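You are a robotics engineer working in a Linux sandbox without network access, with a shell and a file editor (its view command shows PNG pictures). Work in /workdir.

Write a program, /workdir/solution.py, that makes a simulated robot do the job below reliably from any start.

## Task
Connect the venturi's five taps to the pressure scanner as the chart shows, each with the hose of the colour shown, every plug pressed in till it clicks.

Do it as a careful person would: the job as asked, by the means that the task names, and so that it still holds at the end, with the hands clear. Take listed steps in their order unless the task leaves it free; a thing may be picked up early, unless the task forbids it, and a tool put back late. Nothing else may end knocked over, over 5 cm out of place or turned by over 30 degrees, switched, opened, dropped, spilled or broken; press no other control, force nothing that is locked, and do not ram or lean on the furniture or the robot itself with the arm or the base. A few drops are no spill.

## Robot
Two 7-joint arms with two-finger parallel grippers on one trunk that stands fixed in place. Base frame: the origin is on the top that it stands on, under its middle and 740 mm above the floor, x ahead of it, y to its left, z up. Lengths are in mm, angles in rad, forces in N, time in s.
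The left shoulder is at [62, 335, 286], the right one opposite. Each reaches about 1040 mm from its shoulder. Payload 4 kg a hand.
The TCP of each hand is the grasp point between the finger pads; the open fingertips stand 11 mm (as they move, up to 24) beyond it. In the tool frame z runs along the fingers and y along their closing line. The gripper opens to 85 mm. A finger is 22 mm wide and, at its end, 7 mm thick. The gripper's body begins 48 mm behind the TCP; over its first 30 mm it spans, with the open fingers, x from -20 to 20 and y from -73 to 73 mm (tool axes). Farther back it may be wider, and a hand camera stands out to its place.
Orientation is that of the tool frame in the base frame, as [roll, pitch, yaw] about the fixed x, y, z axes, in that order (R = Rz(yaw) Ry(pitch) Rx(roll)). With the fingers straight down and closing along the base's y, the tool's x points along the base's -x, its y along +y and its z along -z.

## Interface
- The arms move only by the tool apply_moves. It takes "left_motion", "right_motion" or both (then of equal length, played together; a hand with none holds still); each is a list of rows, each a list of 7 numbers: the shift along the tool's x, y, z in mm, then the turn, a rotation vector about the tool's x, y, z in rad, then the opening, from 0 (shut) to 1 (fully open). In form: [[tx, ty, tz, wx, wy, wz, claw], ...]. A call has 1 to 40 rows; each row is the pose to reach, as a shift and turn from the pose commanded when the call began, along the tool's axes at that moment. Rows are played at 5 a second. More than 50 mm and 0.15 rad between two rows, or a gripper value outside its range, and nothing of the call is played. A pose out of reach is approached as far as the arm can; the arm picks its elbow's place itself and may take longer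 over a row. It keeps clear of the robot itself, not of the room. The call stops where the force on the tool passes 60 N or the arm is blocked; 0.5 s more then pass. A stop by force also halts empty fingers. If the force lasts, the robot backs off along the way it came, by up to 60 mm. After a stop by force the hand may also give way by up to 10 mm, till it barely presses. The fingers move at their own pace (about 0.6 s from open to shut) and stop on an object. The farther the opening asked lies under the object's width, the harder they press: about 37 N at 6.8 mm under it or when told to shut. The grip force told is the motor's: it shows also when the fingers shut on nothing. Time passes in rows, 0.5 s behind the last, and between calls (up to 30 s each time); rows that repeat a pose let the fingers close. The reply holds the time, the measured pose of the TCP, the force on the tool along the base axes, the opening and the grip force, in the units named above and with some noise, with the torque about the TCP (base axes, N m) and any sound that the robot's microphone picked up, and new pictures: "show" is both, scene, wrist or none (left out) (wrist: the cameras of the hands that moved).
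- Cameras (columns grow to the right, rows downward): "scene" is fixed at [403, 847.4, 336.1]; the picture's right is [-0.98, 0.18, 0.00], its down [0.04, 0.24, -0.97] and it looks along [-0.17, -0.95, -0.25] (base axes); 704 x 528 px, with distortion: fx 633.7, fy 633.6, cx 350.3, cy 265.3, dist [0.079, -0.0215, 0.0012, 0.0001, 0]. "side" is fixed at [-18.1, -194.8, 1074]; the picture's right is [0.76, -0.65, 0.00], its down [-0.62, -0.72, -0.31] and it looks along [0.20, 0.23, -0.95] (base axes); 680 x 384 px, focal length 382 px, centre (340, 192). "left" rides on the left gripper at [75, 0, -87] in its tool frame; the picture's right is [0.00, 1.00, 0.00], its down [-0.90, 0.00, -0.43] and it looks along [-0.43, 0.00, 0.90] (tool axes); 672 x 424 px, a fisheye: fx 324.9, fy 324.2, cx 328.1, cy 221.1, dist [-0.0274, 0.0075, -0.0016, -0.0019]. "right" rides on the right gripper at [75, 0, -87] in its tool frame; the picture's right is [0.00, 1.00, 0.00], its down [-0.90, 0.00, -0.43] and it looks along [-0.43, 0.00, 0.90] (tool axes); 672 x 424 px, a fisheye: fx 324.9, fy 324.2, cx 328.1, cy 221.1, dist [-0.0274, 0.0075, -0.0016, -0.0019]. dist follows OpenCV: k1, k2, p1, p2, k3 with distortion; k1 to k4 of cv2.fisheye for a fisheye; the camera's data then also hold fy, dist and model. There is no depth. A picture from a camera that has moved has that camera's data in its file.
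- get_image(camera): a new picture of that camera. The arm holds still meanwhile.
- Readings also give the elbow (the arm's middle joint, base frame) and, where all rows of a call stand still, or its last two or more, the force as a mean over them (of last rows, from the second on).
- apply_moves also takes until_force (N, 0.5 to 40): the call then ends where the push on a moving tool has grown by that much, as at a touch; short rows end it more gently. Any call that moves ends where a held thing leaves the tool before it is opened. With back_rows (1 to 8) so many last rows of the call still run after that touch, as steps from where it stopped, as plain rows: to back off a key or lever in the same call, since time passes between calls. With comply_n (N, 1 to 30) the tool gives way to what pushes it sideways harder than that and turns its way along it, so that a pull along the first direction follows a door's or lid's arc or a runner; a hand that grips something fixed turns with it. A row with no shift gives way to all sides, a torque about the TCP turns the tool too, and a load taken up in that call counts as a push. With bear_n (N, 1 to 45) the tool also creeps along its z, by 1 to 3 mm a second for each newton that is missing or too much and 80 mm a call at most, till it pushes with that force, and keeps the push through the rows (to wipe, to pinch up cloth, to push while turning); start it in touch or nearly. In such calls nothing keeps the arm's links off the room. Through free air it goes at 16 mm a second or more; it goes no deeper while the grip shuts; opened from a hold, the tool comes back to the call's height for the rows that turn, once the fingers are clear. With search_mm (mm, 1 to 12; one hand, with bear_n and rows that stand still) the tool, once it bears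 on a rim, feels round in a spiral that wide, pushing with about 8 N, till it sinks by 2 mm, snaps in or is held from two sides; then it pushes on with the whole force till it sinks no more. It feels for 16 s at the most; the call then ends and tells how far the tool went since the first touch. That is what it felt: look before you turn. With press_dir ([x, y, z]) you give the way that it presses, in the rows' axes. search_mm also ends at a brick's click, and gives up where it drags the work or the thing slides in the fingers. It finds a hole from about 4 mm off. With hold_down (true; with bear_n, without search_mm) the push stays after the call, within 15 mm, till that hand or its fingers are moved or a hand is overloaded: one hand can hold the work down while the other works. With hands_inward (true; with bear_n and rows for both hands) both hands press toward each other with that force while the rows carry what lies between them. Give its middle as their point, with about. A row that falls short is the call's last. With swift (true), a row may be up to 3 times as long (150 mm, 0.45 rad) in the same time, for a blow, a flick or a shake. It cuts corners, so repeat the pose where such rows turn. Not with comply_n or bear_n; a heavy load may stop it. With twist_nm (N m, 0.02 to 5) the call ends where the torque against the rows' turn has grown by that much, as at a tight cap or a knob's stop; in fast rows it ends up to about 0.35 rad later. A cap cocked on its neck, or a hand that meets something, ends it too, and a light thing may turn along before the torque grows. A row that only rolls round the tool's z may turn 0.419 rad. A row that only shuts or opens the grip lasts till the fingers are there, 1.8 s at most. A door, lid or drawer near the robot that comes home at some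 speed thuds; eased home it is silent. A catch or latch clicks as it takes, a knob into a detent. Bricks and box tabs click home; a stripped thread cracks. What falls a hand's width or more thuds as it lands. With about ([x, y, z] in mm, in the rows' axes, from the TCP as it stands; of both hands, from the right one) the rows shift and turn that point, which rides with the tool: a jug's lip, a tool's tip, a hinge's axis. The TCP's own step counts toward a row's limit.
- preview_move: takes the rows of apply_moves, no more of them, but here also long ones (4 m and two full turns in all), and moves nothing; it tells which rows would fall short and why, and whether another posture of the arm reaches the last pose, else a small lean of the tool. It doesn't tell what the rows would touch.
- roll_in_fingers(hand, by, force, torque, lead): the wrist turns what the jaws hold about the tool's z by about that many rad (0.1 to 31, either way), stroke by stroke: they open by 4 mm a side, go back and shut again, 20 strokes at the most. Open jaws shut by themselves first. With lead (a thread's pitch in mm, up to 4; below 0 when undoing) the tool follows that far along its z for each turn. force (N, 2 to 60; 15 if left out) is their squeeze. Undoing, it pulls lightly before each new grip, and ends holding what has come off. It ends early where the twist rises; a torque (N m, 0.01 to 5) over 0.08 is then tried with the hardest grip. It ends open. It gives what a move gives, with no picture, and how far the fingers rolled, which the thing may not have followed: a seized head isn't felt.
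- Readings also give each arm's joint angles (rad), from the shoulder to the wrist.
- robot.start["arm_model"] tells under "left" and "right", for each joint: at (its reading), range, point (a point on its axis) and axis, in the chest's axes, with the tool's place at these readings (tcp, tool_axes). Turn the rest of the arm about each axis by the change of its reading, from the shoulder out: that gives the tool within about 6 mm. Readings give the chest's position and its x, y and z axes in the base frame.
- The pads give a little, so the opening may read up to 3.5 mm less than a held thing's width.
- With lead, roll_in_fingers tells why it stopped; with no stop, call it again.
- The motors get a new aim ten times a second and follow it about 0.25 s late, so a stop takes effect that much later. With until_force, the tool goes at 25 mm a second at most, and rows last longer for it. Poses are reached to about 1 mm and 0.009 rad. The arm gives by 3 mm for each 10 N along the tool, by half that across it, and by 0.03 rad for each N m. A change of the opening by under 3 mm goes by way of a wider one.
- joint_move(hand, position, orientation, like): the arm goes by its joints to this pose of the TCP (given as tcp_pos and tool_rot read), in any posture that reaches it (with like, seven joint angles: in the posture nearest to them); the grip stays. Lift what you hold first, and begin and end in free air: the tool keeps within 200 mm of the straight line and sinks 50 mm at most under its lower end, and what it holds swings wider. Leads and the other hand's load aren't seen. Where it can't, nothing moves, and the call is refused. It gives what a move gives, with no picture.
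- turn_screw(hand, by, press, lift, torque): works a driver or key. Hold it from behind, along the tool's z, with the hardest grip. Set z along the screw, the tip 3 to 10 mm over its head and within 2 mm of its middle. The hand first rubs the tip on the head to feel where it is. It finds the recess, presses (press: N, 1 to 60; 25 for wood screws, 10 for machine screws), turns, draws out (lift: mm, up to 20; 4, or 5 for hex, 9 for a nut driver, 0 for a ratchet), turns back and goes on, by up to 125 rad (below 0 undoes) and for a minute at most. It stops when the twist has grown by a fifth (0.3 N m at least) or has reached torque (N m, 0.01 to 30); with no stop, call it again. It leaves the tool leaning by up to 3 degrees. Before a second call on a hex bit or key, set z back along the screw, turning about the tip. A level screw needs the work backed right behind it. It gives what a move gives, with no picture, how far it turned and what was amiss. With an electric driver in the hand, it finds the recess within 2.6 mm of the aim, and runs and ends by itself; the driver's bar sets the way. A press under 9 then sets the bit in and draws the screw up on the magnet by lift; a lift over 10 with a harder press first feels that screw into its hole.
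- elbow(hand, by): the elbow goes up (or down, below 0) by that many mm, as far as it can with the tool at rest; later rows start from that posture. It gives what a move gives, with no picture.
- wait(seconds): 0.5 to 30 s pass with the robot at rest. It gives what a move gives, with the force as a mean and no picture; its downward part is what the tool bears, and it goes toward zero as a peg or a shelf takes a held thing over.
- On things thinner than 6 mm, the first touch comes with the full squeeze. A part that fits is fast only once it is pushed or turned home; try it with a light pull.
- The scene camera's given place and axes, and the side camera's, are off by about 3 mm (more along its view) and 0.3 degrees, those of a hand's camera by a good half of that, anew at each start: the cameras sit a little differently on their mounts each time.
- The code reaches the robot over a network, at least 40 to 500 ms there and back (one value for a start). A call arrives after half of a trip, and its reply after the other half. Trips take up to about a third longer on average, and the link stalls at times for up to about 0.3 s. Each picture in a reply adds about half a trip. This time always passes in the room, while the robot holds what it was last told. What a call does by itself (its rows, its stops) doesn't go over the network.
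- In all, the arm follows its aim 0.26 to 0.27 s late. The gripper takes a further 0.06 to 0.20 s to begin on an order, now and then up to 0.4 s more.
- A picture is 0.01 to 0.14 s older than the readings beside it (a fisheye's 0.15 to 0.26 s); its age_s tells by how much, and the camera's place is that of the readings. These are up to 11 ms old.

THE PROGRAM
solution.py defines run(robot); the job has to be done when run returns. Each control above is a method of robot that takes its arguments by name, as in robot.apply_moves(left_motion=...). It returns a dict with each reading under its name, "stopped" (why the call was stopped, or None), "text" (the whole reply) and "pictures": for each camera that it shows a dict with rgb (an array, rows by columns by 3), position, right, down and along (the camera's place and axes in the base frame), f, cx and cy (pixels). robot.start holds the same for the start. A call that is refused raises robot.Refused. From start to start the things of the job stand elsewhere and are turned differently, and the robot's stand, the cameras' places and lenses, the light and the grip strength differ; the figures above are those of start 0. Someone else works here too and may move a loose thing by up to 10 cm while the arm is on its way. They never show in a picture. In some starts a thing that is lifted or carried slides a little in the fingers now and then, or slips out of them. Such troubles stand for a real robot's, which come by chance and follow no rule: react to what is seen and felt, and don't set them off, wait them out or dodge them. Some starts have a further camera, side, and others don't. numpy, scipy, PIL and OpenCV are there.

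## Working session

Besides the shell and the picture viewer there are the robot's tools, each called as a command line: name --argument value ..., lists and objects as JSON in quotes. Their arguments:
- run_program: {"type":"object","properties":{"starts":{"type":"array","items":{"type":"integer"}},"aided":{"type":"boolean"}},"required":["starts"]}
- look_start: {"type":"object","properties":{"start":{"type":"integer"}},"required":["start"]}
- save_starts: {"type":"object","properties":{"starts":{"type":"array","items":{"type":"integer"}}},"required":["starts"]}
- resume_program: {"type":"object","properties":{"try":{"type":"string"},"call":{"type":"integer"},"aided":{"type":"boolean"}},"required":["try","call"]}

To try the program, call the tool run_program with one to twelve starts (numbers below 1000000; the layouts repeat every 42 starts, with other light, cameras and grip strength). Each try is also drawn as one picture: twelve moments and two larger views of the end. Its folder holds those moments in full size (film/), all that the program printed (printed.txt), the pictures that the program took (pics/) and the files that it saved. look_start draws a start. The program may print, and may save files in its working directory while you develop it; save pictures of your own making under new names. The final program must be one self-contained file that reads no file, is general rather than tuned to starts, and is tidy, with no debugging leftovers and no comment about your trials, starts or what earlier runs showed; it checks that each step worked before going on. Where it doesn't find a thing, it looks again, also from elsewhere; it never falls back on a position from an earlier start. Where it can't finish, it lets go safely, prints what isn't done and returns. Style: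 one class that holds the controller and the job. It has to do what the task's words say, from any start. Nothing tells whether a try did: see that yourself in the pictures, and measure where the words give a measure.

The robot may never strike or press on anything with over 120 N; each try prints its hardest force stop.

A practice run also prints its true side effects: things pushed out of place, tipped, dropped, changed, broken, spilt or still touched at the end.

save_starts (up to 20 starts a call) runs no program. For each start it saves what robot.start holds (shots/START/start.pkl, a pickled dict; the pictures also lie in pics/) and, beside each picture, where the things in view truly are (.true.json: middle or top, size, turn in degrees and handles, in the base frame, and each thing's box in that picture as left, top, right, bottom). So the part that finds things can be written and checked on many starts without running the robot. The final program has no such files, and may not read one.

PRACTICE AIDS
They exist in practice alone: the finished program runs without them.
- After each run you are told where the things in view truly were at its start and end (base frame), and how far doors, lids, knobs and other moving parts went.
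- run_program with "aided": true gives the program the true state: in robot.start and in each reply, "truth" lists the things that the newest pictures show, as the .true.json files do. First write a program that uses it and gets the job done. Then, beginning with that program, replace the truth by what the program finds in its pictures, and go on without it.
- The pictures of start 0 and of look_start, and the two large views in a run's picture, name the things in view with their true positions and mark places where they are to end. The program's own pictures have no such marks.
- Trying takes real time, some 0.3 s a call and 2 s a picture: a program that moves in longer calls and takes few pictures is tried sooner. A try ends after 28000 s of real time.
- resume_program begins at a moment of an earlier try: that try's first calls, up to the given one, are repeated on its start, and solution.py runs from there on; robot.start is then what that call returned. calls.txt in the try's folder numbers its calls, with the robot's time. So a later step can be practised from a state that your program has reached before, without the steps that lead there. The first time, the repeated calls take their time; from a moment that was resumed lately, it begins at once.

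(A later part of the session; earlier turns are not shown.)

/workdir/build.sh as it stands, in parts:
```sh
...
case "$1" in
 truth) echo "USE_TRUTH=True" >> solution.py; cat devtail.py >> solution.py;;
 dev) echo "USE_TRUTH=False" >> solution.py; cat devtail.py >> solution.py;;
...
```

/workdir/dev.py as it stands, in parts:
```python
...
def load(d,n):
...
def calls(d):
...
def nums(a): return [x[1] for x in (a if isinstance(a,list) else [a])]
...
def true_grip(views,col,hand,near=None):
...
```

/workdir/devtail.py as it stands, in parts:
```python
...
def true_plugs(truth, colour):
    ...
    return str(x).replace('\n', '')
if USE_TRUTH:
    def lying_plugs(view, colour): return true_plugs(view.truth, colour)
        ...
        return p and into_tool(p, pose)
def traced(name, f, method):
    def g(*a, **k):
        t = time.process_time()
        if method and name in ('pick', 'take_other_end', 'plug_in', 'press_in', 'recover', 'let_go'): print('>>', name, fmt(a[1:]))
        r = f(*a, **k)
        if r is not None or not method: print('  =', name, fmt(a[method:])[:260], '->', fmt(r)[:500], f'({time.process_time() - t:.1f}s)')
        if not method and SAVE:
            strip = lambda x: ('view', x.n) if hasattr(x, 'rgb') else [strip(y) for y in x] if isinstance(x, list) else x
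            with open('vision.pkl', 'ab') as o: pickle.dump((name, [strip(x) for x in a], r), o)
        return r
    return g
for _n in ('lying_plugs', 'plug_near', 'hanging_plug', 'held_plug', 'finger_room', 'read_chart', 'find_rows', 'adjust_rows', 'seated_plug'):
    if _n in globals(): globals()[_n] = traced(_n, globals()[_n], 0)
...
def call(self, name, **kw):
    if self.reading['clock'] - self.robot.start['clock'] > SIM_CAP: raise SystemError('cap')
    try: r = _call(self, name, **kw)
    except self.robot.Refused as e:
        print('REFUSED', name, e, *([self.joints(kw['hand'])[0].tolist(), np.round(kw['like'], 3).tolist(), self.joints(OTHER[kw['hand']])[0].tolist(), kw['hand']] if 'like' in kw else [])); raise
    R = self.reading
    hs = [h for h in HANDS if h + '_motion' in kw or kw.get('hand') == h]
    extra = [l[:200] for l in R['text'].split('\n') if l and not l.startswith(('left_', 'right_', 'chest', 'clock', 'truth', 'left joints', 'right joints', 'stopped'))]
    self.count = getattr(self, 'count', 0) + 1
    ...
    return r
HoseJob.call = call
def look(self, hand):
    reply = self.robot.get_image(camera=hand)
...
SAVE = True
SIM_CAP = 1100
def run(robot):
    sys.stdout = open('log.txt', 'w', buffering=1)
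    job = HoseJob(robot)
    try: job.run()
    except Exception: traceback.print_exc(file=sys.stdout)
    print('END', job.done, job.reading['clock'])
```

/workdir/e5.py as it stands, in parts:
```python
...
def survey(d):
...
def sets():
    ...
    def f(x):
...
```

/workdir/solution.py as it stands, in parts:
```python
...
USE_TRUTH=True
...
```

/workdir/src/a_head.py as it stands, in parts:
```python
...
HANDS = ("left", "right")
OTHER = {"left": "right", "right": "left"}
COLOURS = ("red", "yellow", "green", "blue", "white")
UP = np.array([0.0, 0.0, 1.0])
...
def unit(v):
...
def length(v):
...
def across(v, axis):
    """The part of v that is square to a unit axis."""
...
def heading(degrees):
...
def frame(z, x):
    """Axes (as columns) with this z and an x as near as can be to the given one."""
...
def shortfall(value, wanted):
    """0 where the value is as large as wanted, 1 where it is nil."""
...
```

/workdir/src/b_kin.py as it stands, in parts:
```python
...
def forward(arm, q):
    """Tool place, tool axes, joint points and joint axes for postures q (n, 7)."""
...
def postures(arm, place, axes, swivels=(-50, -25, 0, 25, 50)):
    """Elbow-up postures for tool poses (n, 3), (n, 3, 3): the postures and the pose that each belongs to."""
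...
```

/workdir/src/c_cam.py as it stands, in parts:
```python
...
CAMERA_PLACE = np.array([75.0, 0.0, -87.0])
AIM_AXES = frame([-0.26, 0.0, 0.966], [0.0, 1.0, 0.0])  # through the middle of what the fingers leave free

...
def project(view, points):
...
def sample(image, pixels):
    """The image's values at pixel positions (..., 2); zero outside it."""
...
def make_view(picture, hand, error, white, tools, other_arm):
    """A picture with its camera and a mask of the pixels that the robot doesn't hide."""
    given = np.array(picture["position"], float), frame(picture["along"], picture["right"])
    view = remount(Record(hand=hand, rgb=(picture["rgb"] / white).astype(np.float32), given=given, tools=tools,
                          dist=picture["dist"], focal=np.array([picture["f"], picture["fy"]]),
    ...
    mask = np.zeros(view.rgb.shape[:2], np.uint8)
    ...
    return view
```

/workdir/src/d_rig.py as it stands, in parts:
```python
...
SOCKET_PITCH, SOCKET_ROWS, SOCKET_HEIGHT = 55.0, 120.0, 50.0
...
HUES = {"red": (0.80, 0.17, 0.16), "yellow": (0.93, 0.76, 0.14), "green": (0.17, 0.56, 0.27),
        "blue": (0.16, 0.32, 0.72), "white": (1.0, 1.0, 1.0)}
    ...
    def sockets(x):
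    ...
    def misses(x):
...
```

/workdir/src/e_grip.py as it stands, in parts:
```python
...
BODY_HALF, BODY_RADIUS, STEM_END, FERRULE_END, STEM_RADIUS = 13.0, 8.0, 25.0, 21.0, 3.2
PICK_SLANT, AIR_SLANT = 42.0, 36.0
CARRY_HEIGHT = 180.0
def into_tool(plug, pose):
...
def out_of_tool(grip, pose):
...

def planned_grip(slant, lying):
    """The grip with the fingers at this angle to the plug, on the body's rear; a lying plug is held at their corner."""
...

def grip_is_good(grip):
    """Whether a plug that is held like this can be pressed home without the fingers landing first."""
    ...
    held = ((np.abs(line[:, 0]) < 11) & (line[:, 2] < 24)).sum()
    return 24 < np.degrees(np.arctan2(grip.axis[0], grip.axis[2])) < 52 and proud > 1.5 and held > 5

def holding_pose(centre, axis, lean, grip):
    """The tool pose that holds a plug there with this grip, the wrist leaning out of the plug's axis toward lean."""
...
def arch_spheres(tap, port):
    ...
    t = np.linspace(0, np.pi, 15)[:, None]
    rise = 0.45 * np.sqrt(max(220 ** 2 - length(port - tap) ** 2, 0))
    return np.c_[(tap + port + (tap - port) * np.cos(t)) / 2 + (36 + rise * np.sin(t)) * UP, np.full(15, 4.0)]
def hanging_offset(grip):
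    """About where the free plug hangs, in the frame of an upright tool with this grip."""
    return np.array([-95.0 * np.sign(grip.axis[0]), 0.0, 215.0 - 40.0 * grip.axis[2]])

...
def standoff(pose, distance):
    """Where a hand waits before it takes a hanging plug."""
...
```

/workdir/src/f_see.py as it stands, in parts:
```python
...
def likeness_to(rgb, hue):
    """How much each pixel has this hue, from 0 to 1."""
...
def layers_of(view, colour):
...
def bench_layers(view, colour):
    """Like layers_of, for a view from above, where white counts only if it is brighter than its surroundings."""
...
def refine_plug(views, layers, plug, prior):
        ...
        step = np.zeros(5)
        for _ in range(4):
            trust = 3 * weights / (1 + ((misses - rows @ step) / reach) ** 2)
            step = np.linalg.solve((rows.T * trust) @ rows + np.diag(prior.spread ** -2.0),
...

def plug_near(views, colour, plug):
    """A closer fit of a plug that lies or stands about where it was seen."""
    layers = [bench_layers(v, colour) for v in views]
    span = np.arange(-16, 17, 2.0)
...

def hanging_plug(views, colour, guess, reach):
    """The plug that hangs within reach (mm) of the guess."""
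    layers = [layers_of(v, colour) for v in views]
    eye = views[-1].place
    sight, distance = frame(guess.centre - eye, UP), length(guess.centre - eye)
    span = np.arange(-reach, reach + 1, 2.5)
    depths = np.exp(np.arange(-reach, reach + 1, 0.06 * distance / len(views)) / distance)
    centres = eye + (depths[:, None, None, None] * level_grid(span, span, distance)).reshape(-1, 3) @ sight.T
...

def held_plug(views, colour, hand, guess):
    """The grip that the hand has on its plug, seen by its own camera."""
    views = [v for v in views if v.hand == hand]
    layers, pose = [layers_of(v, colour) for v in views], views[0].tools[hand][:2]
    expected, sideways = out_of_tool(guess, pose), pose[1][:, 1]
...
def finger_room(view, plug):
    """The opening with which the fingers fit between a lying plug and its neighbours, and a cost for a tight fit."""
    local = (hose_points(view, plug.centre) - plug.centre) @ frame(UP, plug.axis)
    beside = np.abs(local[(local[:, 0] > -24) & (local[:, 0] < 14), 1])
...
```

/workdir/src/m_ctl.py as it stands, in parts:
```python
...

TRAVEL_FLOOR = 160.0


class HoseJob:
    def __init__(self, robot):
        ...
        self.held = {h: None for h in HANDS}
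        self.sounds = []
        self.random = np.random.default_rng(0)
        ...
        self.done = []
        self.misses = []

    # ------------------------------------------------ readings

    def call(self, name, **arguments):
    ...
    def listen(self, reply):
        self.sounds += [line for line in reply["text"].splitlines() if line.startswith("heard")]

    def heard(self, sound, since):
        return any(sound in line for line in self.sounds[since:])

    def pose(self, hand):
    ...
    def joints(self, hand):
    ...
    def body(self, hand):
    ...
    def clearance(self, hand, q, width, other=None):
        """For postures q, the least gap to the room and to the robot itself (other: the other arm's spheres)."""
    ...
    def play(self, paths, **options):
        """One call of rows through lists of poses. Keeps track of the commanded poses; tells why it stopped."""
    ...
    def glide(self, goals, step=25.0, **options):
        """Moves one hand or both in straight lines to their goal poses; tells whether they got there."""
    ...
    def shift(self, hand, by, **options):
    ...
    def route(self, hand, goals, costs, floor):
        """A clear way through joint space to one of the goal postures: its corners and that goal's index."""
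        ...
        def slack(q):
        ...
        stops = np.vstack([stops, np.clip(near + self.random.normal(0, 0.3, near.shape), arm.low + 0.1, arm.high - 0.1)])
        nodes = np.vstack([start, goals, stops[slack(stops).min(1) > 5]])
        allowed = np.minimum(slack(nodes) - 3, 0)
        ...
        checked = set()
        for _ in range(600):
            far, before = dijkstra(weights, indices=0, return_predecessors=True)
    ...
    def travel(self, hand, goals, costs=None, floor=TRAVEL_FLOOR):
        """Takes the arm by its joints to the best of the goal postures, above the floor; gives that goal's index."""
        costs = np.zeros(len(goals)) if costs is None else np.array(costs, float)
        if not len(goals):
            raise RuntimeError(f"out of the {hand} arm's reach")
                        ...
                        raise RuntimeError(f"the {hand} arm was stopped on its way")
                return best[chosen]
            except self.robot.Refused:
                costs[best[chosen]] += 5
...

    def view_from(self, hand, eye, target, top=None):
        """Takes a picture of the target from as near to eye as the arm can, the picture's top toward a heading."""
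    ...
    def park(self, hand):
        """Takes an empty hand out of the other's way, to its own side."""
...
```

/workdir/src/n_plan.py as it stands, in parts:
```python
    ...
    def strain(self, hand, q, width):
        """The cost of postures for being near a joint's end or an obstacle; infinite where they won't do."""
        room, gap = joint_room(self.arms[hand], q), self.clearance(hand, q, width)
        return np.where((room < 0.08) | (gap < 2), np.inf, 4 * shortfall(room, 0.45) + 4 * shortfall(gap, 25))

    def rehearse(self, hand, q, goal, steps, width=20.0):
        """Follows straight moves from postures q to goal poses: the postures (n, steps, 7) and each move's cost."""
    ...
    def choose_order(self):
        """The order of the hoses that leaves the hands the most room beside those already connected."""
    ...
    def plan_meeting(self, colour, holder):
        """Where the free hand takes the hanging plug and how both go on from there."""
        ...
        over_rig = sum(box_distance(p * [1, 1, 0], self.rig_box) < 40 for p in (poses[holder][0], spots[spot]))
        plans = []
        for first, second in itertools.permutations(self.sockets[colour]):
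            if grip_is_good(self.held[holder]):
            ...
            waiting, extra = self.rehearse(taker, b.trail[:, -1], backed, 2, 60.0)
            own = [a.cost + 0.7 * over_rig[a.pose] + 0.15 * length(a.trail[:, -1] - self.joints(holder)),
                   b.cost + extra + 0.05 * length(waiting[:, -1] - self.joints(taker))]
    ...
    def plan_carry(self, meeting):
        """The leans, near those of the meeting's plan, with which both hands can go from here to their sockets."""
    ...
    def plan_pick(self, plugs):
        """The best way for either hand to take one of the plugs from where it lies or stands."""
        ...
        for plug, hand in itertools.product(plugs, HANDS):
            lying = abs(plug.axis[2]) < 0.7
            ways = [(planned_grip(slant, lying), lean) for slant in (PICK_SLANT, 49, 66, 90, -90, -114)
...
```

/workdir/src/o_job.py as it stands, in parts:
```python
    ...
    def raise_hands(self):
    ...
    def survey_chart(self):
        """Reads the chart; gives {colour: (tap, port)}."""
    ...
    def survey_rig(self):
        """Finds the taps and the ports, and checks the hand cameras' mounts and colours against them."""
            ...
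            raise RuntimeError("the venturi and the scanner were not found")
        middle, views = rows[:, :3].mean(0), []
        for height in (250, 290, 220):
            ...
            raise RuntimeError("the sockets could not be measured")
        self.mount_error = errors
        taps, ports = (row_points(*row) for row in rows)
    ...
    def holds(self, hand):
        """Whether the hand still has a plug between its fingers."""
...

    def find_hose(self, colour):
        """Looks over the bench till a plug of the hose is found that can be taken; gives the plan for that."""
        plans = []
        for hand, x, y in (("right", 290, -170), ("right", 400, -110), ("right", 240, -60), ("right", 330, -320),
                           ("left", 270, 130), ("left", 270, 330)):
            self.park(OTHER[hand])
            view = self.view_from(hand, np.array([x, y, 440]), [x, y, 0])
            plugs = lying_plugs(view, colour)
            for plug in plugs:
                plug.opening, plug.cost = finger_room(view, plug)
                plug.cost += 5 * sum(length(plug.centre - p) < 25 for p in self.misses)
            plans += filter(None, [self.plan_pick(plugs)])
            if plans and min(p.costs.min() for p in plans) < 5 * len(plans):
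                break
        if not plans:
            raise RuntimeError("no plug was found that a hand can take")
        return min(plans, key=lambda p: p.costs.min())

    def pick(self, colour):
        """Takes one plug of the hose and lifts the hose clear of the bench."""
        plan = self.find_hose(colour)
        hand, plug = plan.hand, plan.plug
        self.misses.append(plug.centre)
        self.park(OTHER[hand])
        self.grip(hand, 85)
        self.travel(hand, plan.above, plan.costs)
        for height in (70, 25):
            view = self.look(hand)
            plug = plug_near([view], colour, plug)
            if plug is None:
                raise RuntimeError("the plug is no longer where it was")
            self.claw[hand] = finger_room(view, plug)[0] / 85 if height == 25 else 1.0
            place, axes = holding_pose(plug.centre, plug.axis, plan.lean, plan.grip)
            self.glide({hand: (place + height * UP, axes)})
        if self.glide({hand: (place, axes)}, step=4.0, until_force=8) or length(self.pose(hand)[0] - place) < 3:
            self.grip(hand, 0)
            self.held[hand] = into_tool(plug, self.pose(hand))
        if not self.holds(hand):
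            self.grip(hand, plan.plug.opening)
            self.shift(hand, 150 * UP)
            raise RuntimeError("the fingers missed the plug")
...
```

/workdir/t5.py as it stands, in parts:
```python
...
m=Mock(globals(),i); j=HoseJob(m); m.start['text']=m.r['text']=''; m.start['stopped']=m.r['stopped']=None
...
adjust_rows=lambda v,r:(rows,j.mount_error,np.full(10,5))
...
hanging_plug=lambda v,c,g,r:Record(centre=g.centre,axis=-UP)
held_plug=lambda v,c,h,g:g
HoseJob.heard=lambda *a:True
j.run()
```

View /workdir/tmp/a.png

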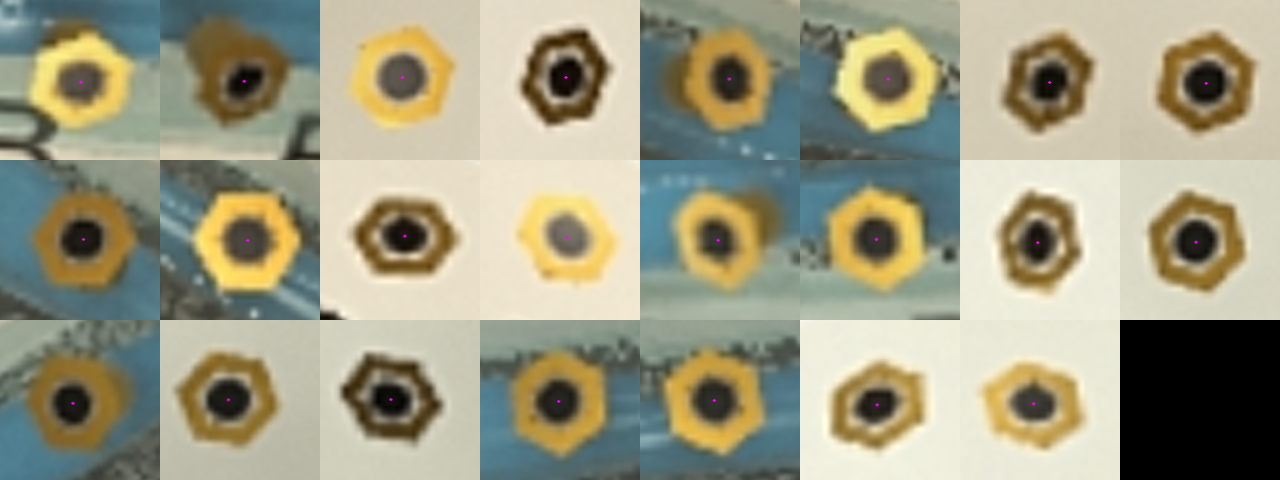

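```bash
cd /workdir && python3 - <<'EOF'
from e5 import *
d='009_start1'
V,_=survey(d)
for v in V+[load(d,n) for n in (98,103,110,152,181,186,193,200,729,757,762,769,776)]:
    p,R,_=v.tools[v.hand]; 
    print(v.n,v.hand,(v.given[0]-p)@R,(R.T@v.given[1])[:,2].round(4)*1000)
k=('blue','left')
for name,a,r in calls(d):
    if name=='held_plug' and (a[1],a[2])==k:
        W=[load(d,n) for n in nums(a[0])]; g=true_grip(W,*k); p=held_plug(W,*k,g); v=[x for x in W if x.hand=='left'][0]
        print(v.n,p.centre,g.centre,project(v,out_of_tool(p,v.tools['left']).centre))
EOF
```

```text
19 left [ 74.9   -1.49 -88.31] [-429.3   -0.1  903.1]
24 left [ 74.96   1.59 -86.92] [-430.5   -0.4  902.6]
29 left [ 75.85  -1.5  -87.15] [-430.5    0.9  902.6]
36 right [ 74.31  -0.13 -87.05] [-429.5    0.4  903.1]
43 right [ 75.67   0.09 -87.23] [-429.6    0.3  903. ]
50 right [ 74.66  -0.72 -87.28] [-430.5    0.6  902.6]
98 left [ 75.38  -1.28 -88.14] [-430.4   -0.6  902.6]
103 left [ 75.57  -0.99 -88.31] [-428.9    0.1  903.3]
110 left [ 75.59  -1.27 -88.11] [-430.    -0.8  902.8]
152 left [ 75.18  -1.66 -87.63] [-430.7    0.7  902.5]
181 left [ 74.65   1.37 -87.6 ] [-431.    -0.2  902.4]
186 left [ 74.31   1.51 -87.15] [-429.5   -1.6  903.1]
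193 left [ 74.44   1.1  -87.11] [-430.9   -0.9  902.4]
200 left [ 74.53   0.88 -87.13] [-430.3    0.2  902.7]
729 left [ 74.49  -1.15 -88.55] [-429.3    0.2  903.2]
757 left [ 75.52   1.33 -87.8 ] [-430.3   -0.6  902.7]
762 left [ 74.69   1.68 -87.69] [-431.6   -0.6  902.1]
769 left [ 75.08   1.66 -87.68] [-431.3   -1.8  902.2]
776 left [ 74.77   1.21 -87.66] [-430.3   -1.2  902.7]
729 [-0.88 -0.97 22.7 ] [-0.35 -0.38 23.83] [330.93 271.18]
757 [ 0.39  1.46 22.5 ] [-0.76 -0.03 24.04] [331.07 271.65]
762 [-1.13  1.84 23.39] [-0.44 -0.16 24.43] [331.   271.46]
769 [-0.86  1.6  23.43] [-0.84 -0.21 23.87] [330.88 271.8 ]
776 [-0.85  1.2  23.16] [-0.21 -0.83 23.7 ] [330.81 271.91]
783 [-0.46  1.51 23.38] [-0.06 -0.4  24.49] [330.81 272.13]
790 [-0.52  1.25 22.74] [-0.4  -0.66 23.46] [330.77 272.28]
795 [-1.21  1.26 23.29] [-1.03 -0.26 24.39] [330.83 272.2 ]
802 [-1.55  1.43 24.18] [-1.03 -0.77 24.07] [330.77 272.65]
809 [-2.08  1.82 24.96] [-1.22 -0.67 24.53] [330.96 272.16]
816 [-2.07  1.84 24.9 ] [-1.14 -0.66 24.47] [330.96 272.22]
```

```bash
cd /workdir && python3 - <<'EOF'
from e5 import *
for s,V,_ in sets():
    out=[]
    for h in HANDS:
        W=[v for v in V if v.hand==h]
        if s in (0,1): W=[v for v in (load(f'009_start{s}',int(f[-8:-4])) for f in sorted(glob.glob(f'runs/009_start{s}/v0*.pkl'))[:250:3]) if v.hand==h]
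        D=np.array([v.given[0]-v.tools[h][0]-v.tools[h][1]@CAMERA_PLACE for v in W]); out+=[h,D.mean(0),D.std(0)]
    print(s,*out)
# is the tool reading itself biased? true held plug must lie in the fingers' middle plane
for d in ('009_start1','009_start0'):
  for h in HANDS:
    A=[];b=[];seen=set()
    for name,a,r in calls(d)[:330]:
        if name=='held_plug' and a[2]==h and r is not None:
            W=[load(d,n) for n in nums(a[0])]; g=true_grip(W,a[1],h); A.append(W[0].tools[h][1][:2,1]); b.append(g.raw[1])
    print(d,h,len(b),np.linalg.lstsq(np.array(A),b,rcond=0.1)[0],np.std(b))
EOF
```

```text
3 left [1.16 0.55 0.76] [0.13 0.09 0.1 ] right [0.35 0.56 0.08] [0.08 0.14 0.02]
4 left [-1.47 -0.04  0.54] [0.07 0.09 0.07] right [-0.48 -0.46  0.17] [0.07 0.17 0.06]
7 left [ 0.66 -1.06  0.44] [0.08 0.14 0.06] right [ 0.59 -0.47  0.07] [0.05 0.1  0.01]
11 left [ 1.15 -0.22  0.54] [0.1  0.25 0.04] right [0.48 0.14 0.17] [0.19 0.05 0.14]
16 left [ 1.1  -0.48  0.61] [0.19 0.21 0.02] right [0.32 0.17 0.2 ] [0.01 0.01 0.07]
17 left [-1.19 -0.53  0.85] [0.12 0.06 0.12] right [-0.43 -0.82  0.21] [0.07 0.04 0.09]
0 left [1.21 0.47 0.47] [0.22 0.23 0.2 ] right [0.56 0.27 0.09] [0.19 0.19 0.19]
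1 left [-0.39  1.39  0.59] [0.19 0.24 0.2 ] right [-0.5   0.43 -0.02] [0.25 0.22 0.21]
2 left [-1.02 -0.59  0.52] [0.09 0.14 0.17] right [-0.39 -0.75  0.11] [0.16 0.1  0.22]
009_start1 left 75 [ 0.04 -0.19] 0.3434911237405622
009_start1 right 75 [0.12 0.06] 0.3676061873199871
009_start0 left 28 [0.43 0.17] 0.5218857422336832
009_start0 right 30 [-0.03  0.05] 0.34874473446732085
```

```bash
cd /workdir && python3 - <<'EOF'
p='src/c_cam.py'; s=open(p).read()
s=s.replace('''AIM_AXES =''','''CAMERA_AXES = frame([-0.43, 0.0, 0.903], [0.0, 1.0, 0.0])
AIM_AXES =''',1)
s=s.replace('''    given = np.array(picture["position"], float), frame(picture["along"], picture["right"])
''','''    place, axes, _ = tools[hand]
    given = place + axes @ CAMERA_PLACE, axes @ CAMERA_AXES
''')
open(p,'w').write(s)
EOF
python3 e5.py | grep -v tops
```

```text
3 err [-0.02  0.02 -0.01 -0.14] z [50.49 48.79] | fixed z [50.23 48.4 ] res 0.07 L [ 0.56 -0.33  2.91] [-3.75 -3.34 -3.43] R [ 0.66 -0.59 -1.88] [-0.89  0.49 -1.24]
4 err [-0.11  0.11 -0.01 -0.  ] z [50.33 48.76] | fixed z [50.5 48.8] res 0.09 L [-0.17 -0.55  0.29] [1.82 2.16 1.1 ] R [ 1.19 -1.94  0.3 ] [-1.12 -2.54 -2.26]
7 err [-0.13  0.01 -0.01 -0.07] z [50.07 48.47] | fixed z [49.84 48.01] res 0.1 L [ 1.75 -0.47 -0.64] [-4.47  1.84 -1.44] R [ 1.2   0.31 -1.57] [-4.24  2.81 -2.8 ]
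11 err [ 0.07  0.05  0.04 -0.27] z [50.27 48.73] | fixed z [49.85 48.25] res 0.07 L [-0.75 -0.34  1.34] [-1.28  0.22 -2.61] R [-1.91  0.93 -0.95] [-0.29  1.08 -1.96]
16 err [ 0.03 -0.06  0.13 -0.22] z [51.46 49.66] | fixed z [51.13 49.27] res 0.1 L [ 0.15 -0.73 -1.54] [-1.15  0.88 -0.91] R [ 0.88  2.12 -3.46] [-0.23 -1.41 -0.11]
17 err [-0.12 -0.02 -0.11 -0.26] z [50.66 49.  ] | fixed z [50.46 48.6 ] res 0.07 L [1.48 1.9  1.42] [ 0.12 -1.03 -2.52] R [-0.17 -1.36  0.74] [ 2.4  -4.18  5.32]
0 err [-0.04  0.04 -0.04 -0.17] z [50.29 48.67] | fixed z [50.2  48.54] res 0.08 L [-0.1   0.69  1.99] [3.78 1.01 0.68] R [ 0.42 -0.91 -3.4 ] [-0.56  3.99 -3.65]
1 err [ 0.03 -0.03  0.04 -0.15] z [50.49 48.67] | fixed z [50.48 48.64] res 0.08 L [-1.45 -0.13  1.13] [-0.32  1.57 -0.56] R [ 0.51 -0.02 -1.37] [-0.39  2.69  0.38]
2 err [ 0.    0.1   0.17 -0.19] z [50.11 48.48] | fixed z [50.04 48.54] res 0.15 L [-0.94  2.43 -3.77] [-1.37  0.63 -3.18] R [ 0.06 -1.32  5.51] [-0.27  1.39  0.17]
```

```bash
cd /workdir && python3 e1.py; python3 e3.py | awk '{print}' | grep ' 15 '
```

```text
('1', 'red', 'right') 6 [-0.12 -0.16 -0.33  1.65 -0.71  0.91] [0.33 0.44 0.29 0.94 0.45 0.02]
('1', 'red', 'left') 5 [ 0.4   0.52  0.55  3.06 -0.49  0.82] [0.16 0.27 0.38 2.15 0.56 0.11]
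('1', 'white', 'left') 10 [ 0.33 -0.94 -0.4  -0.2  -0.87  0.64] [0.27 0.43 0.3  0.66 0.4  0.05]
('1', 'white', 'right') 10 [ 0.01 -2.   -0.79 -0.75 -1.75  0.74] [0.33 0.53 0.22 0.36 0.51 0.03]
('1', 'yellow', 'left') 10 [ 0.22 -0.27 -0.08  1.52 -0.78  0.82] [0.23 0.42 0.3  0.87 0.58 0.  ]
('1', 'yellow', 'right') 10 [ 0.19 -0.75 -0.41 -0.34 -0.64  0.83] [0.4  0.38 0.35 0.74 0.53 0.02]
('1', 'green', 'right') 10 [ 0.03  0.26 -0.18  2.19 -0.47  0.8 ] [0.27 0.52 0.38 1.54 0.85 0.05]
('1', 'green', 'left') 10 [ 0.45  0.75  0.48  2.36 -0.04  0.77] [0.41 0.58 0.32 1.16 0.51 0.11]
('1', 'blue', 'left') 10 [ 0.5  -0.03 -0.05  1.64 -0.57  0.83] [0.25 0.46 0.35 1.61 0.69 0.06]
('1', 'blue', 'right') 10 [ 0.08 -0.49 -0.27  1.66 -1.04  0.85] [0.3  0.77 0.35 0.5  0.72 0.04]
('2', 'red', 'right') 5 [-0.28 -0.21  0.04  0.71 -0.45  0.94] [0.15 0.39 0.28 0.48 0.48 0.01]
('0', 'red', 'right') 5 [0.1  1.53 0.17 0.87 1.24 0.87] [0.38 1.6  0.98 0.93 1.33 0.05]
('0', 'red', 'left') 4 [0.04 1.44 0.91 0.7  1.2  0.89] [0.42 0.53 0.31 0.54 0.49 0.04]
0.16650104522705078
1 94 red 15 127 [ 0.2 -0.3  0.5] [1. 0.] 0.93 0.1
1 178 white 15 129 [ 0.1 -0.4 -2.1] [-1.  2.] 0.72 0.1
1 324 yellow 15 129 [-0.4 -0.8 -2.4] [-0.  0.] 0.78 0.1
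1 510 yellow 15 125 [-0.2  0.2 -0.3] [-0. -0.] 0.83 0.1
1 598 green 15 126 [-0.1 -0.6  0.6] [-1. -1.] 0.82 0.1
1 754 blue 15 128 [0.3 0.4 0.9] [ 0. -1.] 0.82 0.1
0 89 red 15 124 [-0.4 -0.4  0.8] [-0.  0.] 0.91 0.1
0 123 red 15 130 [ 0.5 -0.3  1.3] [2. 0.] 0.86 0.1
```

```bash
cd /workdir && python3 - <<'EOF'
p='src/f_see.py'; s=open(p).read()
s=s.replace('''def plug_near(views, colour, plug):
    """A closer fit of a plug that lies or stands about where it was seen."""
    layers = [bench_layers(v, colour) for v in views]''','''def plug_near(view, colour, plug):
    """A closer fit of a plug that lies about where it was seen."""
    views, layers = [view], [bench_layers(view, colour)]''')
s=s.replace('''def hanging_plug(views, colour, guess, reach):
    """The plug that hangs within reach (mm) of the guess."""
    layers = [layers_of(v, colour) for v in views]
    eye = views[-1].place
''','''def hanging_plug(view, colour, guess, reach):
    """The plug that hangs within reach (mm) of the guess."""
    views, layers, eye = [view], [layers_of(view, colour)], view.place
''').replace(" / len(views))",")")
s=s.replace('''def held_plug(views, colour, hand, guess):
    """The grip that the hand has on its plug, seen by its own camera."""
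    views = [v for v in views if v.hand == hand]
    layers, pose = [layers_of(v, colour) for v in views], views[0].tools[hand][:2]''','''def held_plug(view, colour, guess):
    """The grip that a hand has on its plug, seen by its own camera."""
    views, layers, pose = [view], [layers_of(view, colour)], view.tools[view.hand]''')
open(p,'w').write(s)

p='src/e_grip.py'; s=open(p).read()
s=s.replace("rise = 0.45","rise = 0.35")
s=s.replace("215.0 - 40.0 * grip.axis[2]","195.0 - 35.0 * grip.axis[2]")
open(p,'w').write(s)

p='src/m_ctl.py'; s=open(p).read()
s=s.replace('''        self.sounds += [line for line in reply["text"].splitlines() if line.startswith("heard")]

    def heard(self, sound, since):
        return any(sound in line for line in self.sounds[since:])
''','''        """Counts the plugs that are latched: one snaps as it goes in and pops as it comes out."""
        for line in reply["text"].splitlines():
            if line.startswith("heard"):
                self.latched += line.count("snap") - line.count("pop")
''').replace("self.sounds = []","self.latched = 0").replace("        self.misses = []\n","        self.misses = []\n        self.setbacks = 0\n        self.rig_box = self.meeting = None\n")
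a=s.index("        for _ in range(4):\n            best = np.argsort(costs + 0.3"); b=s.index("    def view_from")
s=s[:a]+'''        for stride in (1.1, 0.7, 1.5, 0.5):
            best = np.argsort(costs + 0.3 * length(goals - self.joints(hand)))[:40]
            corners, chosen = self.route(hand, goals[best], costs[best], floor)
            steps = np.vstack([np.linspace(a, b, int(np.abs(b - a).max() / stride) + 2)[1:]
                               for a, b in zip(corners, corners[1:])])
            straight = np.append(np.abs(steps[:-1, 5]) < WRIST_BEND, False)
            steps[straight, 5] = np.copysign(WRIST_BEND, steps[straight, 5])
            if all(self.swing(hand, q) for q in steps):
                return best[chosen]
            costs[best[chosen]] += 3
        raise RuntimeError(f"the {hand} arm refuses to go there")

    def swing(self, hand, q):
        """One move by the joints to a posture; tells whether the robot accepted it."""
        place, axes = (part[0] for part in forward(self.arms[hand], q[None])[:2])
        try:
            stopped = self.call("joint_move", hand=hand, position=place.tolist(), like=q.tolist(),
                                orientation=Rotation.from_matrix(axes).as_euler("xyz").tolist())
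        except self.robot.Refused:
            return False
        self.aim[hand] = self.pose(hand) if stopped else (place, axes)
        if stopped:
            raise RuntimeError(f"the {hand} arm was stopped on its way")
        return True

'''+s[b:]
s=s.replace("; gives that goal's index.\"\"\"\n        costs = np.zeros",".\"\"\"\n        costs = np.zeros").replace("                return best[chosen]\n","                return\n")
s=s.replace("TRAVEL_FLOOR = 160.0\n","TRAVEL_FLOOR = 160.0\nWRIST_BEND = 0.25  # a move by the joints must not end with the wrist straighter than this\n")
s=s.replace("nodes = np.vstack([start, goals, stops[slack(stops).min(1) > 5]])","nodes = np.vstack([start, goals, stops[(slack(stops).min(1) > 5) & (np.abs(stops[:, 5]) > WRIST_BEND)]])")
s=s.replace("        for _ in range(600):","        for _ in range(1500):")
open(p,'w').write(s)

p='src/n_plan.py'; s=open(p).read()
s=s.replace('''        return np.where((room < 0.08) | (gap < 2), np.inf, 4 * shortfall(room, 0.45) + 4 * shortfall(gap, 25))''','''        cost = 4 * (shortfall(room, 0.45) + shortfall(gap, 25) + shortfall(np.abs(q[:, 5]), 2 * WRIST_BEND))
        return np.where((room < 0.08) | (gap < 2), np.inf, cost)''').replace("for being near a joint's end or an obstacle;","near a joint's end, a straight wrist or an obstacle;")
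s=s.replace('''        plans = []
        for first, second in''','''        dislike = 0.7 * over_rig + self.random.uniform(0, min(self.setbacks, 3), len(spot))
        plans = []
        for first, second in''').replace("0.7 * over_rig[a.pose]","dislike[a.pose]")
open(p,'w').write(s)

p='src/o_job.py'; s=open(p).read()
a=s.index("        middle, views = rows"); b=s.index("        self.mount_error = errors")
s=s[:a]+'''        middle, views = rows[:, :3].mean(0), overviews
        for eyes in (((0, 130, 0), (-30, -110, 180)), ((-120, 20, 0), (40, -40, 90)), ((-90, 120, 0), (-90, -120, 0))):
            for hand, side in zip(HANDS, (1, -1)):
                self.park(OTHER[hand])
                views += [self.view_from(hand, middle + [x, side * y, 250], middle, top) for x, y, top in eyes]
            rows, errors, agreed = adjust_rows(views, rows)
            if np.sort(agreed.reshape(2, 5))[:, 1].min() >= 3:
                break
        else:
            raise RuntimeError("the sockets could not be measured")
'''+s[b:]
s=s[:s.index("    def find_hose")]+'''    def find_hose(self, colour):
        """Looks over the bench till a plug of the hose is found that can be taken; gives the plan for that."""
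        lookouts = [("right", 290, -170), ("right", 400, -110), ("right", 220, -60), ("right", 330, -320),
                    ("left", 250, 130), ("left", 250, 330)]
        stuck = self.latched > 2 * len(self.done)
        plans = []
        for hand, x, y in lookouts[::-1] if stuck else lookouts:
            self.park(OTHER[hand])
            view = self.view_from(hand, np.array([x, y, 440]), [x, y, 0])
            plugs = (standing_plugs(view, colour, self.sockets[colour]) if stuck else []) or lying_plugs(view, colour)
            for plug in plugs:
                plug.opening, plug.cost = finger_room(view, plug)
                plug.cost += 30 * shortfall(plug.score, 0.75) + 4 * sum(length(plug.centre - p) < 25 for p in self.misses)
            plans += filter(None, [self.plan_pick(plugs)])
            if plans and min(p.costs.min() for p in plans) < 5 * len(plans) + 5 * (len(plugs) == 2):
                break
        if not plans:
            raise RuntimeError("no plug was found that a hand can take")
        return min(plans, key=lambda p: p.costs.min())

    def grasp(self, colour, plan):
        """Shuts the planned hand on a plug that lies on the bench or stands in its socket."""
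        hand, plug, opening = plan.hand, plan.plug, plan.plug.opening
        self.park(OTHER[hand])
        self.travel(hand, plan.above, plan.costs)
        for height in (60, 25):
            if is_lying(plug):
                view = self.look(hand)
                plug = plug_near(view, colour, plug)
                if plug is None:
                    raise RuntimeError("the plug is no longer where it was")
                opening = finger_room(view, plug)[0]
            self.claw[hand] = opening / 85 if height == 25 else 1.0
            place, axes = holding_pose(plug.centre, plug.axis, plan.lean, plan.grip)
            if not self.glide({hand: (place + height * UP, axes)}):
                raise RuntimeError("the hand did not get to the plug")
        self.glide({hand: (place, axes)}, step=4.0, until_force=8)
        if length(self.pose(hand)[0] - place) < 4:
            self.grip(hand, 0)
            self.held[hand] = held_plug(self.look(hand), colour, into_tool(plug, self.pose(hand)))
        if not self.holds(hand):
            self.grip(hand, opening)
            self.shift(hand, 60 * UP, step=12.0)
            raise RuntimeError("the fingers missed the plug")

    def pick(self, colour):
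        """Takes one plug of the hose and lifts the hose clear of the bench."""
        plan = self.find_hose(colour)
        self.misses.append(plan.plug.centre)
        self.grasp(colour, plan)
        self.misses.pop()
        if not self.shift(plan.hand, 280 * UP, step=15.0):
            raise RuntimeError("the hose did not come up with the hand")

    def set_down(self, hand):
        """Lays the hose that hangs from a hand on the free part of the bench."""
        places = np.tile([380.0, -180.0, 330.0], (12, 1))
        q, pose = postures(self.arms[hand], places, frame(-UP, heading(np.arange(-90, 90, 15.0))), (0,))
        low = places[pose] - [60, 0, 280], forward(self.arms[hand], q)[1]
        cost = self.rehearse(hand, q, low, 3)[1]
        self.park(OTHER[hand])
        self.travel(hand, q[np.isfinite(cost)], cost[np.isfinite(cost)], floor=HANGING_FLOOR)
        self.shift(hand, np.array([-60, 0, -280]), step=12.0, until_force=6)
        self.held[hand] = None
        self.grip(hand, 40)
        self.withdraw()

    # ------------------------------------------------ taking the other end

    def measure_grip(self, colour, hand):
        if not self.holds(hand):
            raise RuntimeError(f"the plug slipped out of the {hand} hand")
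        self.held[hand] = held_plug(self.look(hand), colour, self.held[hand]) or self.held[hand]

    def let_go(self, hand):
        """Opens one of two hands that hold a hose, so that it hangs from the other."""
        keeper = OTHER[hand]
        (place, axes), (kept, kept_axes) = self.aim[hand], self.aim[keeper]
        away = unit((place - kept) * [1, 1, 0])
        if kept[2] < 300:
            self.glide({keeper: (np.r_[kept[:2], 300], kept_axes), hand: (np.r_[(place + 30 * away)[:2], 330], axes)})
        self.held[hand] = None
        self.grip(hand, 85)
        self.shift(hand, 50 * away - 50 * axes[:, 2])

    def watch_hanging(self, colour, taker, guess, reach):
        """The hanging plug, once it has stopped swinging."""
        holder, steps = OTHER[taker], [50, -100]
        for _ in range(8):
            if not self.holds(holder):
                raise RuntimeError(f"the plug slipped out of the {holder} hand")
            plug = hanging_plug(self.look(taker), colour, guess, reach)
            if plug and length(plug.centre - guess.centre) < 0.15 * reach:
                return plug
            if plug:
                guess = plug
                self.call("wait", seconds=0.5)
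            elif steps and reach > 50:
                self.shift(taker, steps.pop(0) * self.aim[taker][1][:, 1])
            else:
                raise RuntimeError("the hanging plug was not found")
        return guess

    def take_other_end(self, colour, holder):
        """Brings the hands together, and the free one takes the hanging plug."""
        taker, grip = OTHER[holder], planned_grip(AIR_SLANT, False)
        self.measure_grip(colour, holder)
        self.meeting = meeting = self.plan_meeting(colour, holder)
        if self.clearance(holder, meeting.start[holder], 20.0, self.body(taker)) < 100:
            self.park(taker)
        self.travel(holder, meeting.start[holder], floor=HANGING_FLOOR)
        self.travel(taker, meeting.start[taker])
        plug = self.watch_hanging(colour, taker, Record(centre=meeting.spot, axis=-UP), 110)
        self.shift(holder, meeting.spot - plug.centre, step=8.0)
        plug.centre = meeting.spot
        for distance, reach in ((45, 40), (0, 25), (0, 15)):
            plug = self.watch_hanging(colour, taker, plug, reach)
            pose = holding_pose(plug.centre, across(plug.axis, heading(meeting.yaw + 90)), heading(meeting.yaw), grip)
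            if not self.glide({taker: standoff(pose, distance)}, step=15.0):
                raise RuntimeError("the hand did not get to the hanging plug")
        self.grip(taker, 0)
        self.held[taker] = held_plug(self.look(taker), colour, grip)
        if not self.holds(taker):
            self.grip(taker, 85)
            self.glide({taker: standoff(self.aim[taker], 90)})
            raise RuntimeError("the fingers missed the hanging plug")

    # ------------------------------------------------ plugging in

    def over_socket(self, hand, height):
        """The pose that holds the hand's plug this far above its seat."""
        centre = self.meeting.socket[hand] + (BODY_HALF + height) * UP
        return holding_pose(centre, -UP, heading(self.meeting.lean[hand]), self.held[hand])

    def height_of(self, hand):
        """How far the hand's plug is above its seat."""
        return out_of_tool(self.held[hand], self.pose(hand)).centre[2] - BODY_HALF - self.meeting.socket[hand][2]

    def check_grip(self, colour, hand):
        self.measure_grip(colour, hand)
        if not grip_is_good(self.held[hand]):
            raise RuntimeError(f"the plug has moved in the {hand} hand")

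    def press_in(self, colour, hand):
        """Presses the hand's plug into its socket till it clicks."""
        for attempt in range(3):
            if attempt:
                self.glide({hand: self.over_socket(hand, 25)}, step=8.0)
            self.check_grip(colour, hand)
            place, axes = self.over_socket(hand, 16)
            lean, latched = heading(self.meeting.lean[hand]), self.latched
            if not self.glide({hand: (place + (0, -1.5, 1.5)[attempt] * lean, axes)}, step=5.0):
                raise RuntimeError(f"the {hand} hand did not get over its socket")
            self.shift(hand, -22 * UP, step=1.2, until_force=6)
            if self.height_of(hand) > 5 and self.holds(hand):
                self.play({hand: [self.aim[hand]] * 10}, bear_n=16, search_mm=4, press_dir=(-UP @ axes).tolist())
            if self.height_of(hand) < 7 and self.latched <= latched and self.holds(hand):
                self.shift(hand, -10 * UP, step=0.8, until_force=14)
            if self.latched > latched:
                return
        self.held[hand].jammed = True
        raise RuntimeError(f"the plug in the {hand} hand did not click")

    def leave_plugs(self, hands):
        """Opens the hands on their seated plugs and draws the fingers out from under the hose."""
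        goals = {}
        for hand in hands:
            self.held[hand], self.claw[hand] = None, 30 / 85
            place, axes = self.aim[hand]
            places = place + 60 * UP - np.outer([45, 25, 10], unit(axes[:, 2] * [1, 1, 0]))
            cost = self.rehearse(hand, self.joints(hand).repeat(3, 0), (places, axes), 2)[1]
            goals[hand] = places[np.argmin(np.minimum(cost, [30, 20, 10]) + [0, 1, 2])], axes
        self.play({h: [self.aim[h]] * 3 for h in hands})
        self.glide(goals, step=12.0)
        self.withdraw()

    def plug_in(self, colour):
        """Carries both plugs to their sockets and presses them in; a plug that is held badly is let go instead."""
        worst = min(self.meeting.socket, key=lambda h: bool(grip_is_good(self.held[h])))
        leans = grip_is_good(self.held[worst]) and self.plan_carry(self.meeting)
        if not leans:
            self.let_go(worst)
            return
        self.meeting.lean = leans
        for height in (CARRY_HEIGHT - BODY_HALF - SOCKET_HEIGHT, 30):
            if not self.glide({h: self.over_socket(h, height) for h in HANDS}, step=18.0):
                raise RuntimeError("the hands were stopped on their way to the sockets")
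        for hand in HANDS:
            self.press_in(colour, hand)
        self.done.append(colour)
        self.leave_plugs(HANDS)

    def withdraw(self):
        """Raises both hands clear of the hoses, then opens those that are empty."""
        rise = max([0] + [380 - self.aim[h][0][2] for h in HANDS if self.holds(h)])
        goals = {h: (p + UP * (rise if self.held[h] else 250 - p[2]), r) for h, (p, r) in self.aim.items()}
        goals = {h: goal for h, goal in goals.items() if goal[0][2] > self.aim[h][0][2]}
        if goals:
            self.glide(goals, step=20.0)
        shut = [h for h in HANDS if not self.holds(h) and self.claw[h] < 1]
        if shut:
            self.claw.update(dict.fromkeys(shut, 1.0))
            self.play({h: [self.aim[h]] for h in shut})

    # ------------------------------------------------ the whole job

    def connect(self, colour):
        """Works on one hose, from whatever state it is in, till it is connected."""
        self.setbacks, self.misses = 0, []
        for _ in range(18):
            holders = [h for h in HANDS if self.holds(h)]
            try:
                if not holders:
                    self.pick(colour)
                elif len(holders) == 1:
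                    self.take_other_end(colour, *holders)
                else:
                    self.plug_in(colour)
            except (RuntimeError, self.robot.Refused) as trouble:
                print(f"{colour} hose: {trouble}")
                self.setbacks += 1
                self.withdraw()
            if colour in self.done or self.setbacks > 5:
                break
        self.empty_hands()

    def empty_hands(self):
        if all(map(self.holds, HANDS)):
            self.let_go("left")
        for hand in filter(self.holds, HANDS):
            self.set_down(hand)

    def inspect(self):
        """Looks at the sockets from three sides; a hose with a socket that is seen empty is not done."""
        middle = self.rig_box[0] + SOCKET_HEIGHT * UP
        self.park("right")
        views = [self.view_from("left", middle + eye, middle) for eye in ([0, -190, 300], [-120, 0, 320], [0, 190, 300])]
        self.done = [c for c in self.done
                     if all(sum(socket_pixel(v, s) is not None for v in views) < 2 for s in self.sockets[c])]

    def press_again(self):
        """Presses on the plugs in turn, the newest first, till one that came loose has clicked again."""
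        for colour in self.done[::-1]:
            for socket in self.sockets[colour]:
                plug = Record(centre=socket + BODY_HALF * UP, axis=-UP, opening=32.0, cost=0.0)
                plan = self.latched < 2 * len(self.done) and self.plan_pick([plug])
                if plan:
                    self.grasp(colour, plan)
                    self.shift(plan.hand, -16 * UP, step=0.8, until_force=14)
                    self.leave_plugs([plan.hand])

    def run(self):
        self.raise_hands()
        chart = self.survey_chart()
        taps, ports = self.survey_rig()
        self.sockets = {c: (taps[tap], ports[port]) for c, (tap, port) in chart.items()}
        order = self.choose_order()
        for _ in range(3):
            for colour in order:
                if colour not in self.done:
                    self.connect(colour)
            self.inspect()
            self.press_again()
            if len(self.done) == len(COLOURS):
                break


def run(robot):
    HoseJob(robot).run()
'''
open(p,'w').write(s)

p='src/e_grip.py'; s=open(p).read()
s=s.replace("def planned_grip(","def is_lying(plug):\n    return abs(plug.axis[2]) < 0.7\n\n\ndef planned_grip(")
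s=s.replace('''    return 24 < np.degrees(np.arctan2(grip.axis[0], grip.axis[2])) < 52 and proud > 1.5 and held > 5''','''    slant = np.degrees(np.arctan2(grip.axis[0], grip.axis[2]))
    return 24 < slant < 55 and proud > 1.5 and held > 5 and not getattr(grip, "jammed", False)''')
open(p,'w').write(s)
p='src/n_plan.py'; s=open(p).read(); s=s.replace("lying = abs(plug.axis[2]) < 0.7","lying = is_lying(plug)"); open(p,'w').write(s)
p='src/f_see.py'; s=open(p).read()
s=s.replace('''def plug_near(''','''def standing_plugs(view, colour, sockets):
    """The hose's plugs that are seen standing in these sockets."""
    likeness = likeness_to(view.rgb, HUES[colour])
    return [Record(centre=s + BODY_HALF * UP, axis=-UP, score=1.0) for s in sockets if socket_pixel(view, s) is None
            and sample(likeness, project(view, s + 8 * UP + 5 * heading(np.arange(0, 360, 45.0)))).mean() > 0.5]


def plug_near(''')
s=s.replace('''    local = (hose_points''','''    if not is_lying(plug):
        return 32.0, 0.0
    local = (hose_points''').replace("between a lying plug and","between a plug and")
open(p,'w').write(s)

s=open('devtail.py').read()
a=s.index("if USE_TRUTH:"); b=s.index("def traced"); s=s[:a]+s[b:]
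s=s.replace("'recover'","'withdraw', 'set_down', 'inspect'").replace("'seated_plug'","'standing_plugs'")
s=s.replace("print('END', job.done,","print('END', job.done, job.latched,")
s=s.replace("HoseJob.call = call","HoseJob.call = call\nT0 = time.time()").replace("> SIM_CAP:","> SIM_CAP or time.time() - T0 > REAL_CAP:").replace("SIM_CAP = 1100","SIM_CAP, REAL_CAP = 1100, 3000").replace("job.reading['clock'])\n","job.reading['clock'], round(time.time() - T0))\n")
open('devtail.py','w').write(s)
s=open('t5.py').read()
s=s.replace("held_plug=lambda v,c,h,g:g\nHoseJob.heard=lambda *a:True","""held_plug=lambda v,c,g:g
lying_plugs=lambda v,c:[Record(centre=p.centre,axis=p.axis,score=1) for p in true_plugs(v.truth,c)]
plug_near=lambda v,c,p:p
socket_pixel=lambda *a:None
_am=m.apply_moves
def am(**k):
    r=dict(_am(**k)); r['text']='heard: snap' if k.get('until_force')==14 else ''; return r
m.apply_moves=am""")
open('t5.py','w').write(s)
EOF
./build.sh dev; for i in 0 2 5 9; do mkdir -p tmp/m$i; (python3 t5.py $i > tmp/m$i/log.txt 2>&1 &) ; done; sleep 75; ./brief.sh tmp/m{0,2,5,9} | sed 's/#[0-9]*@[0-9]*s//g' | cut -c1-200
```

```text
1498 solution.py
tmp/m0 
 pick(red) take(l) c=0.42 !!Traceback (most recent call last): !!File "/workdir/t5.py", line 24, in <module> !!j.run() !!~~~~~^^ !!File "<string>", line 1418, in run !!File "<string>", line 1373, in c
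tmp/m2 !!Traceback (most recent call last): !!File "/workdir/t5.py", line 7, in <module> !!c=[t for t in m.start['truth'] if t['name']=='hose chart'][0] !!~~~~~~~~~~~~~~~~~~~~~~~~~~~~~~~~~~~~~~~~~~~~~
tmp/m5 
 pick(white) take(l) c=0.48 !!Traceback (most recent call last): !!File "/workdir/t5.py", line 24, in <module> !!j.run() !!~~~~~^^ !!File "<string>", line 1418, in run !!File "<string>", line 1373, in
tmp/m9 
 pick(white) take(r) c=1.51 !!Traceback (most recent call last): !!File "/workdir/t5.py", line 24, in <module> !!j.run() !!~~~~~^^ !!File "<string>", line 1418, in run !!File "<string>", line 1373, in
```

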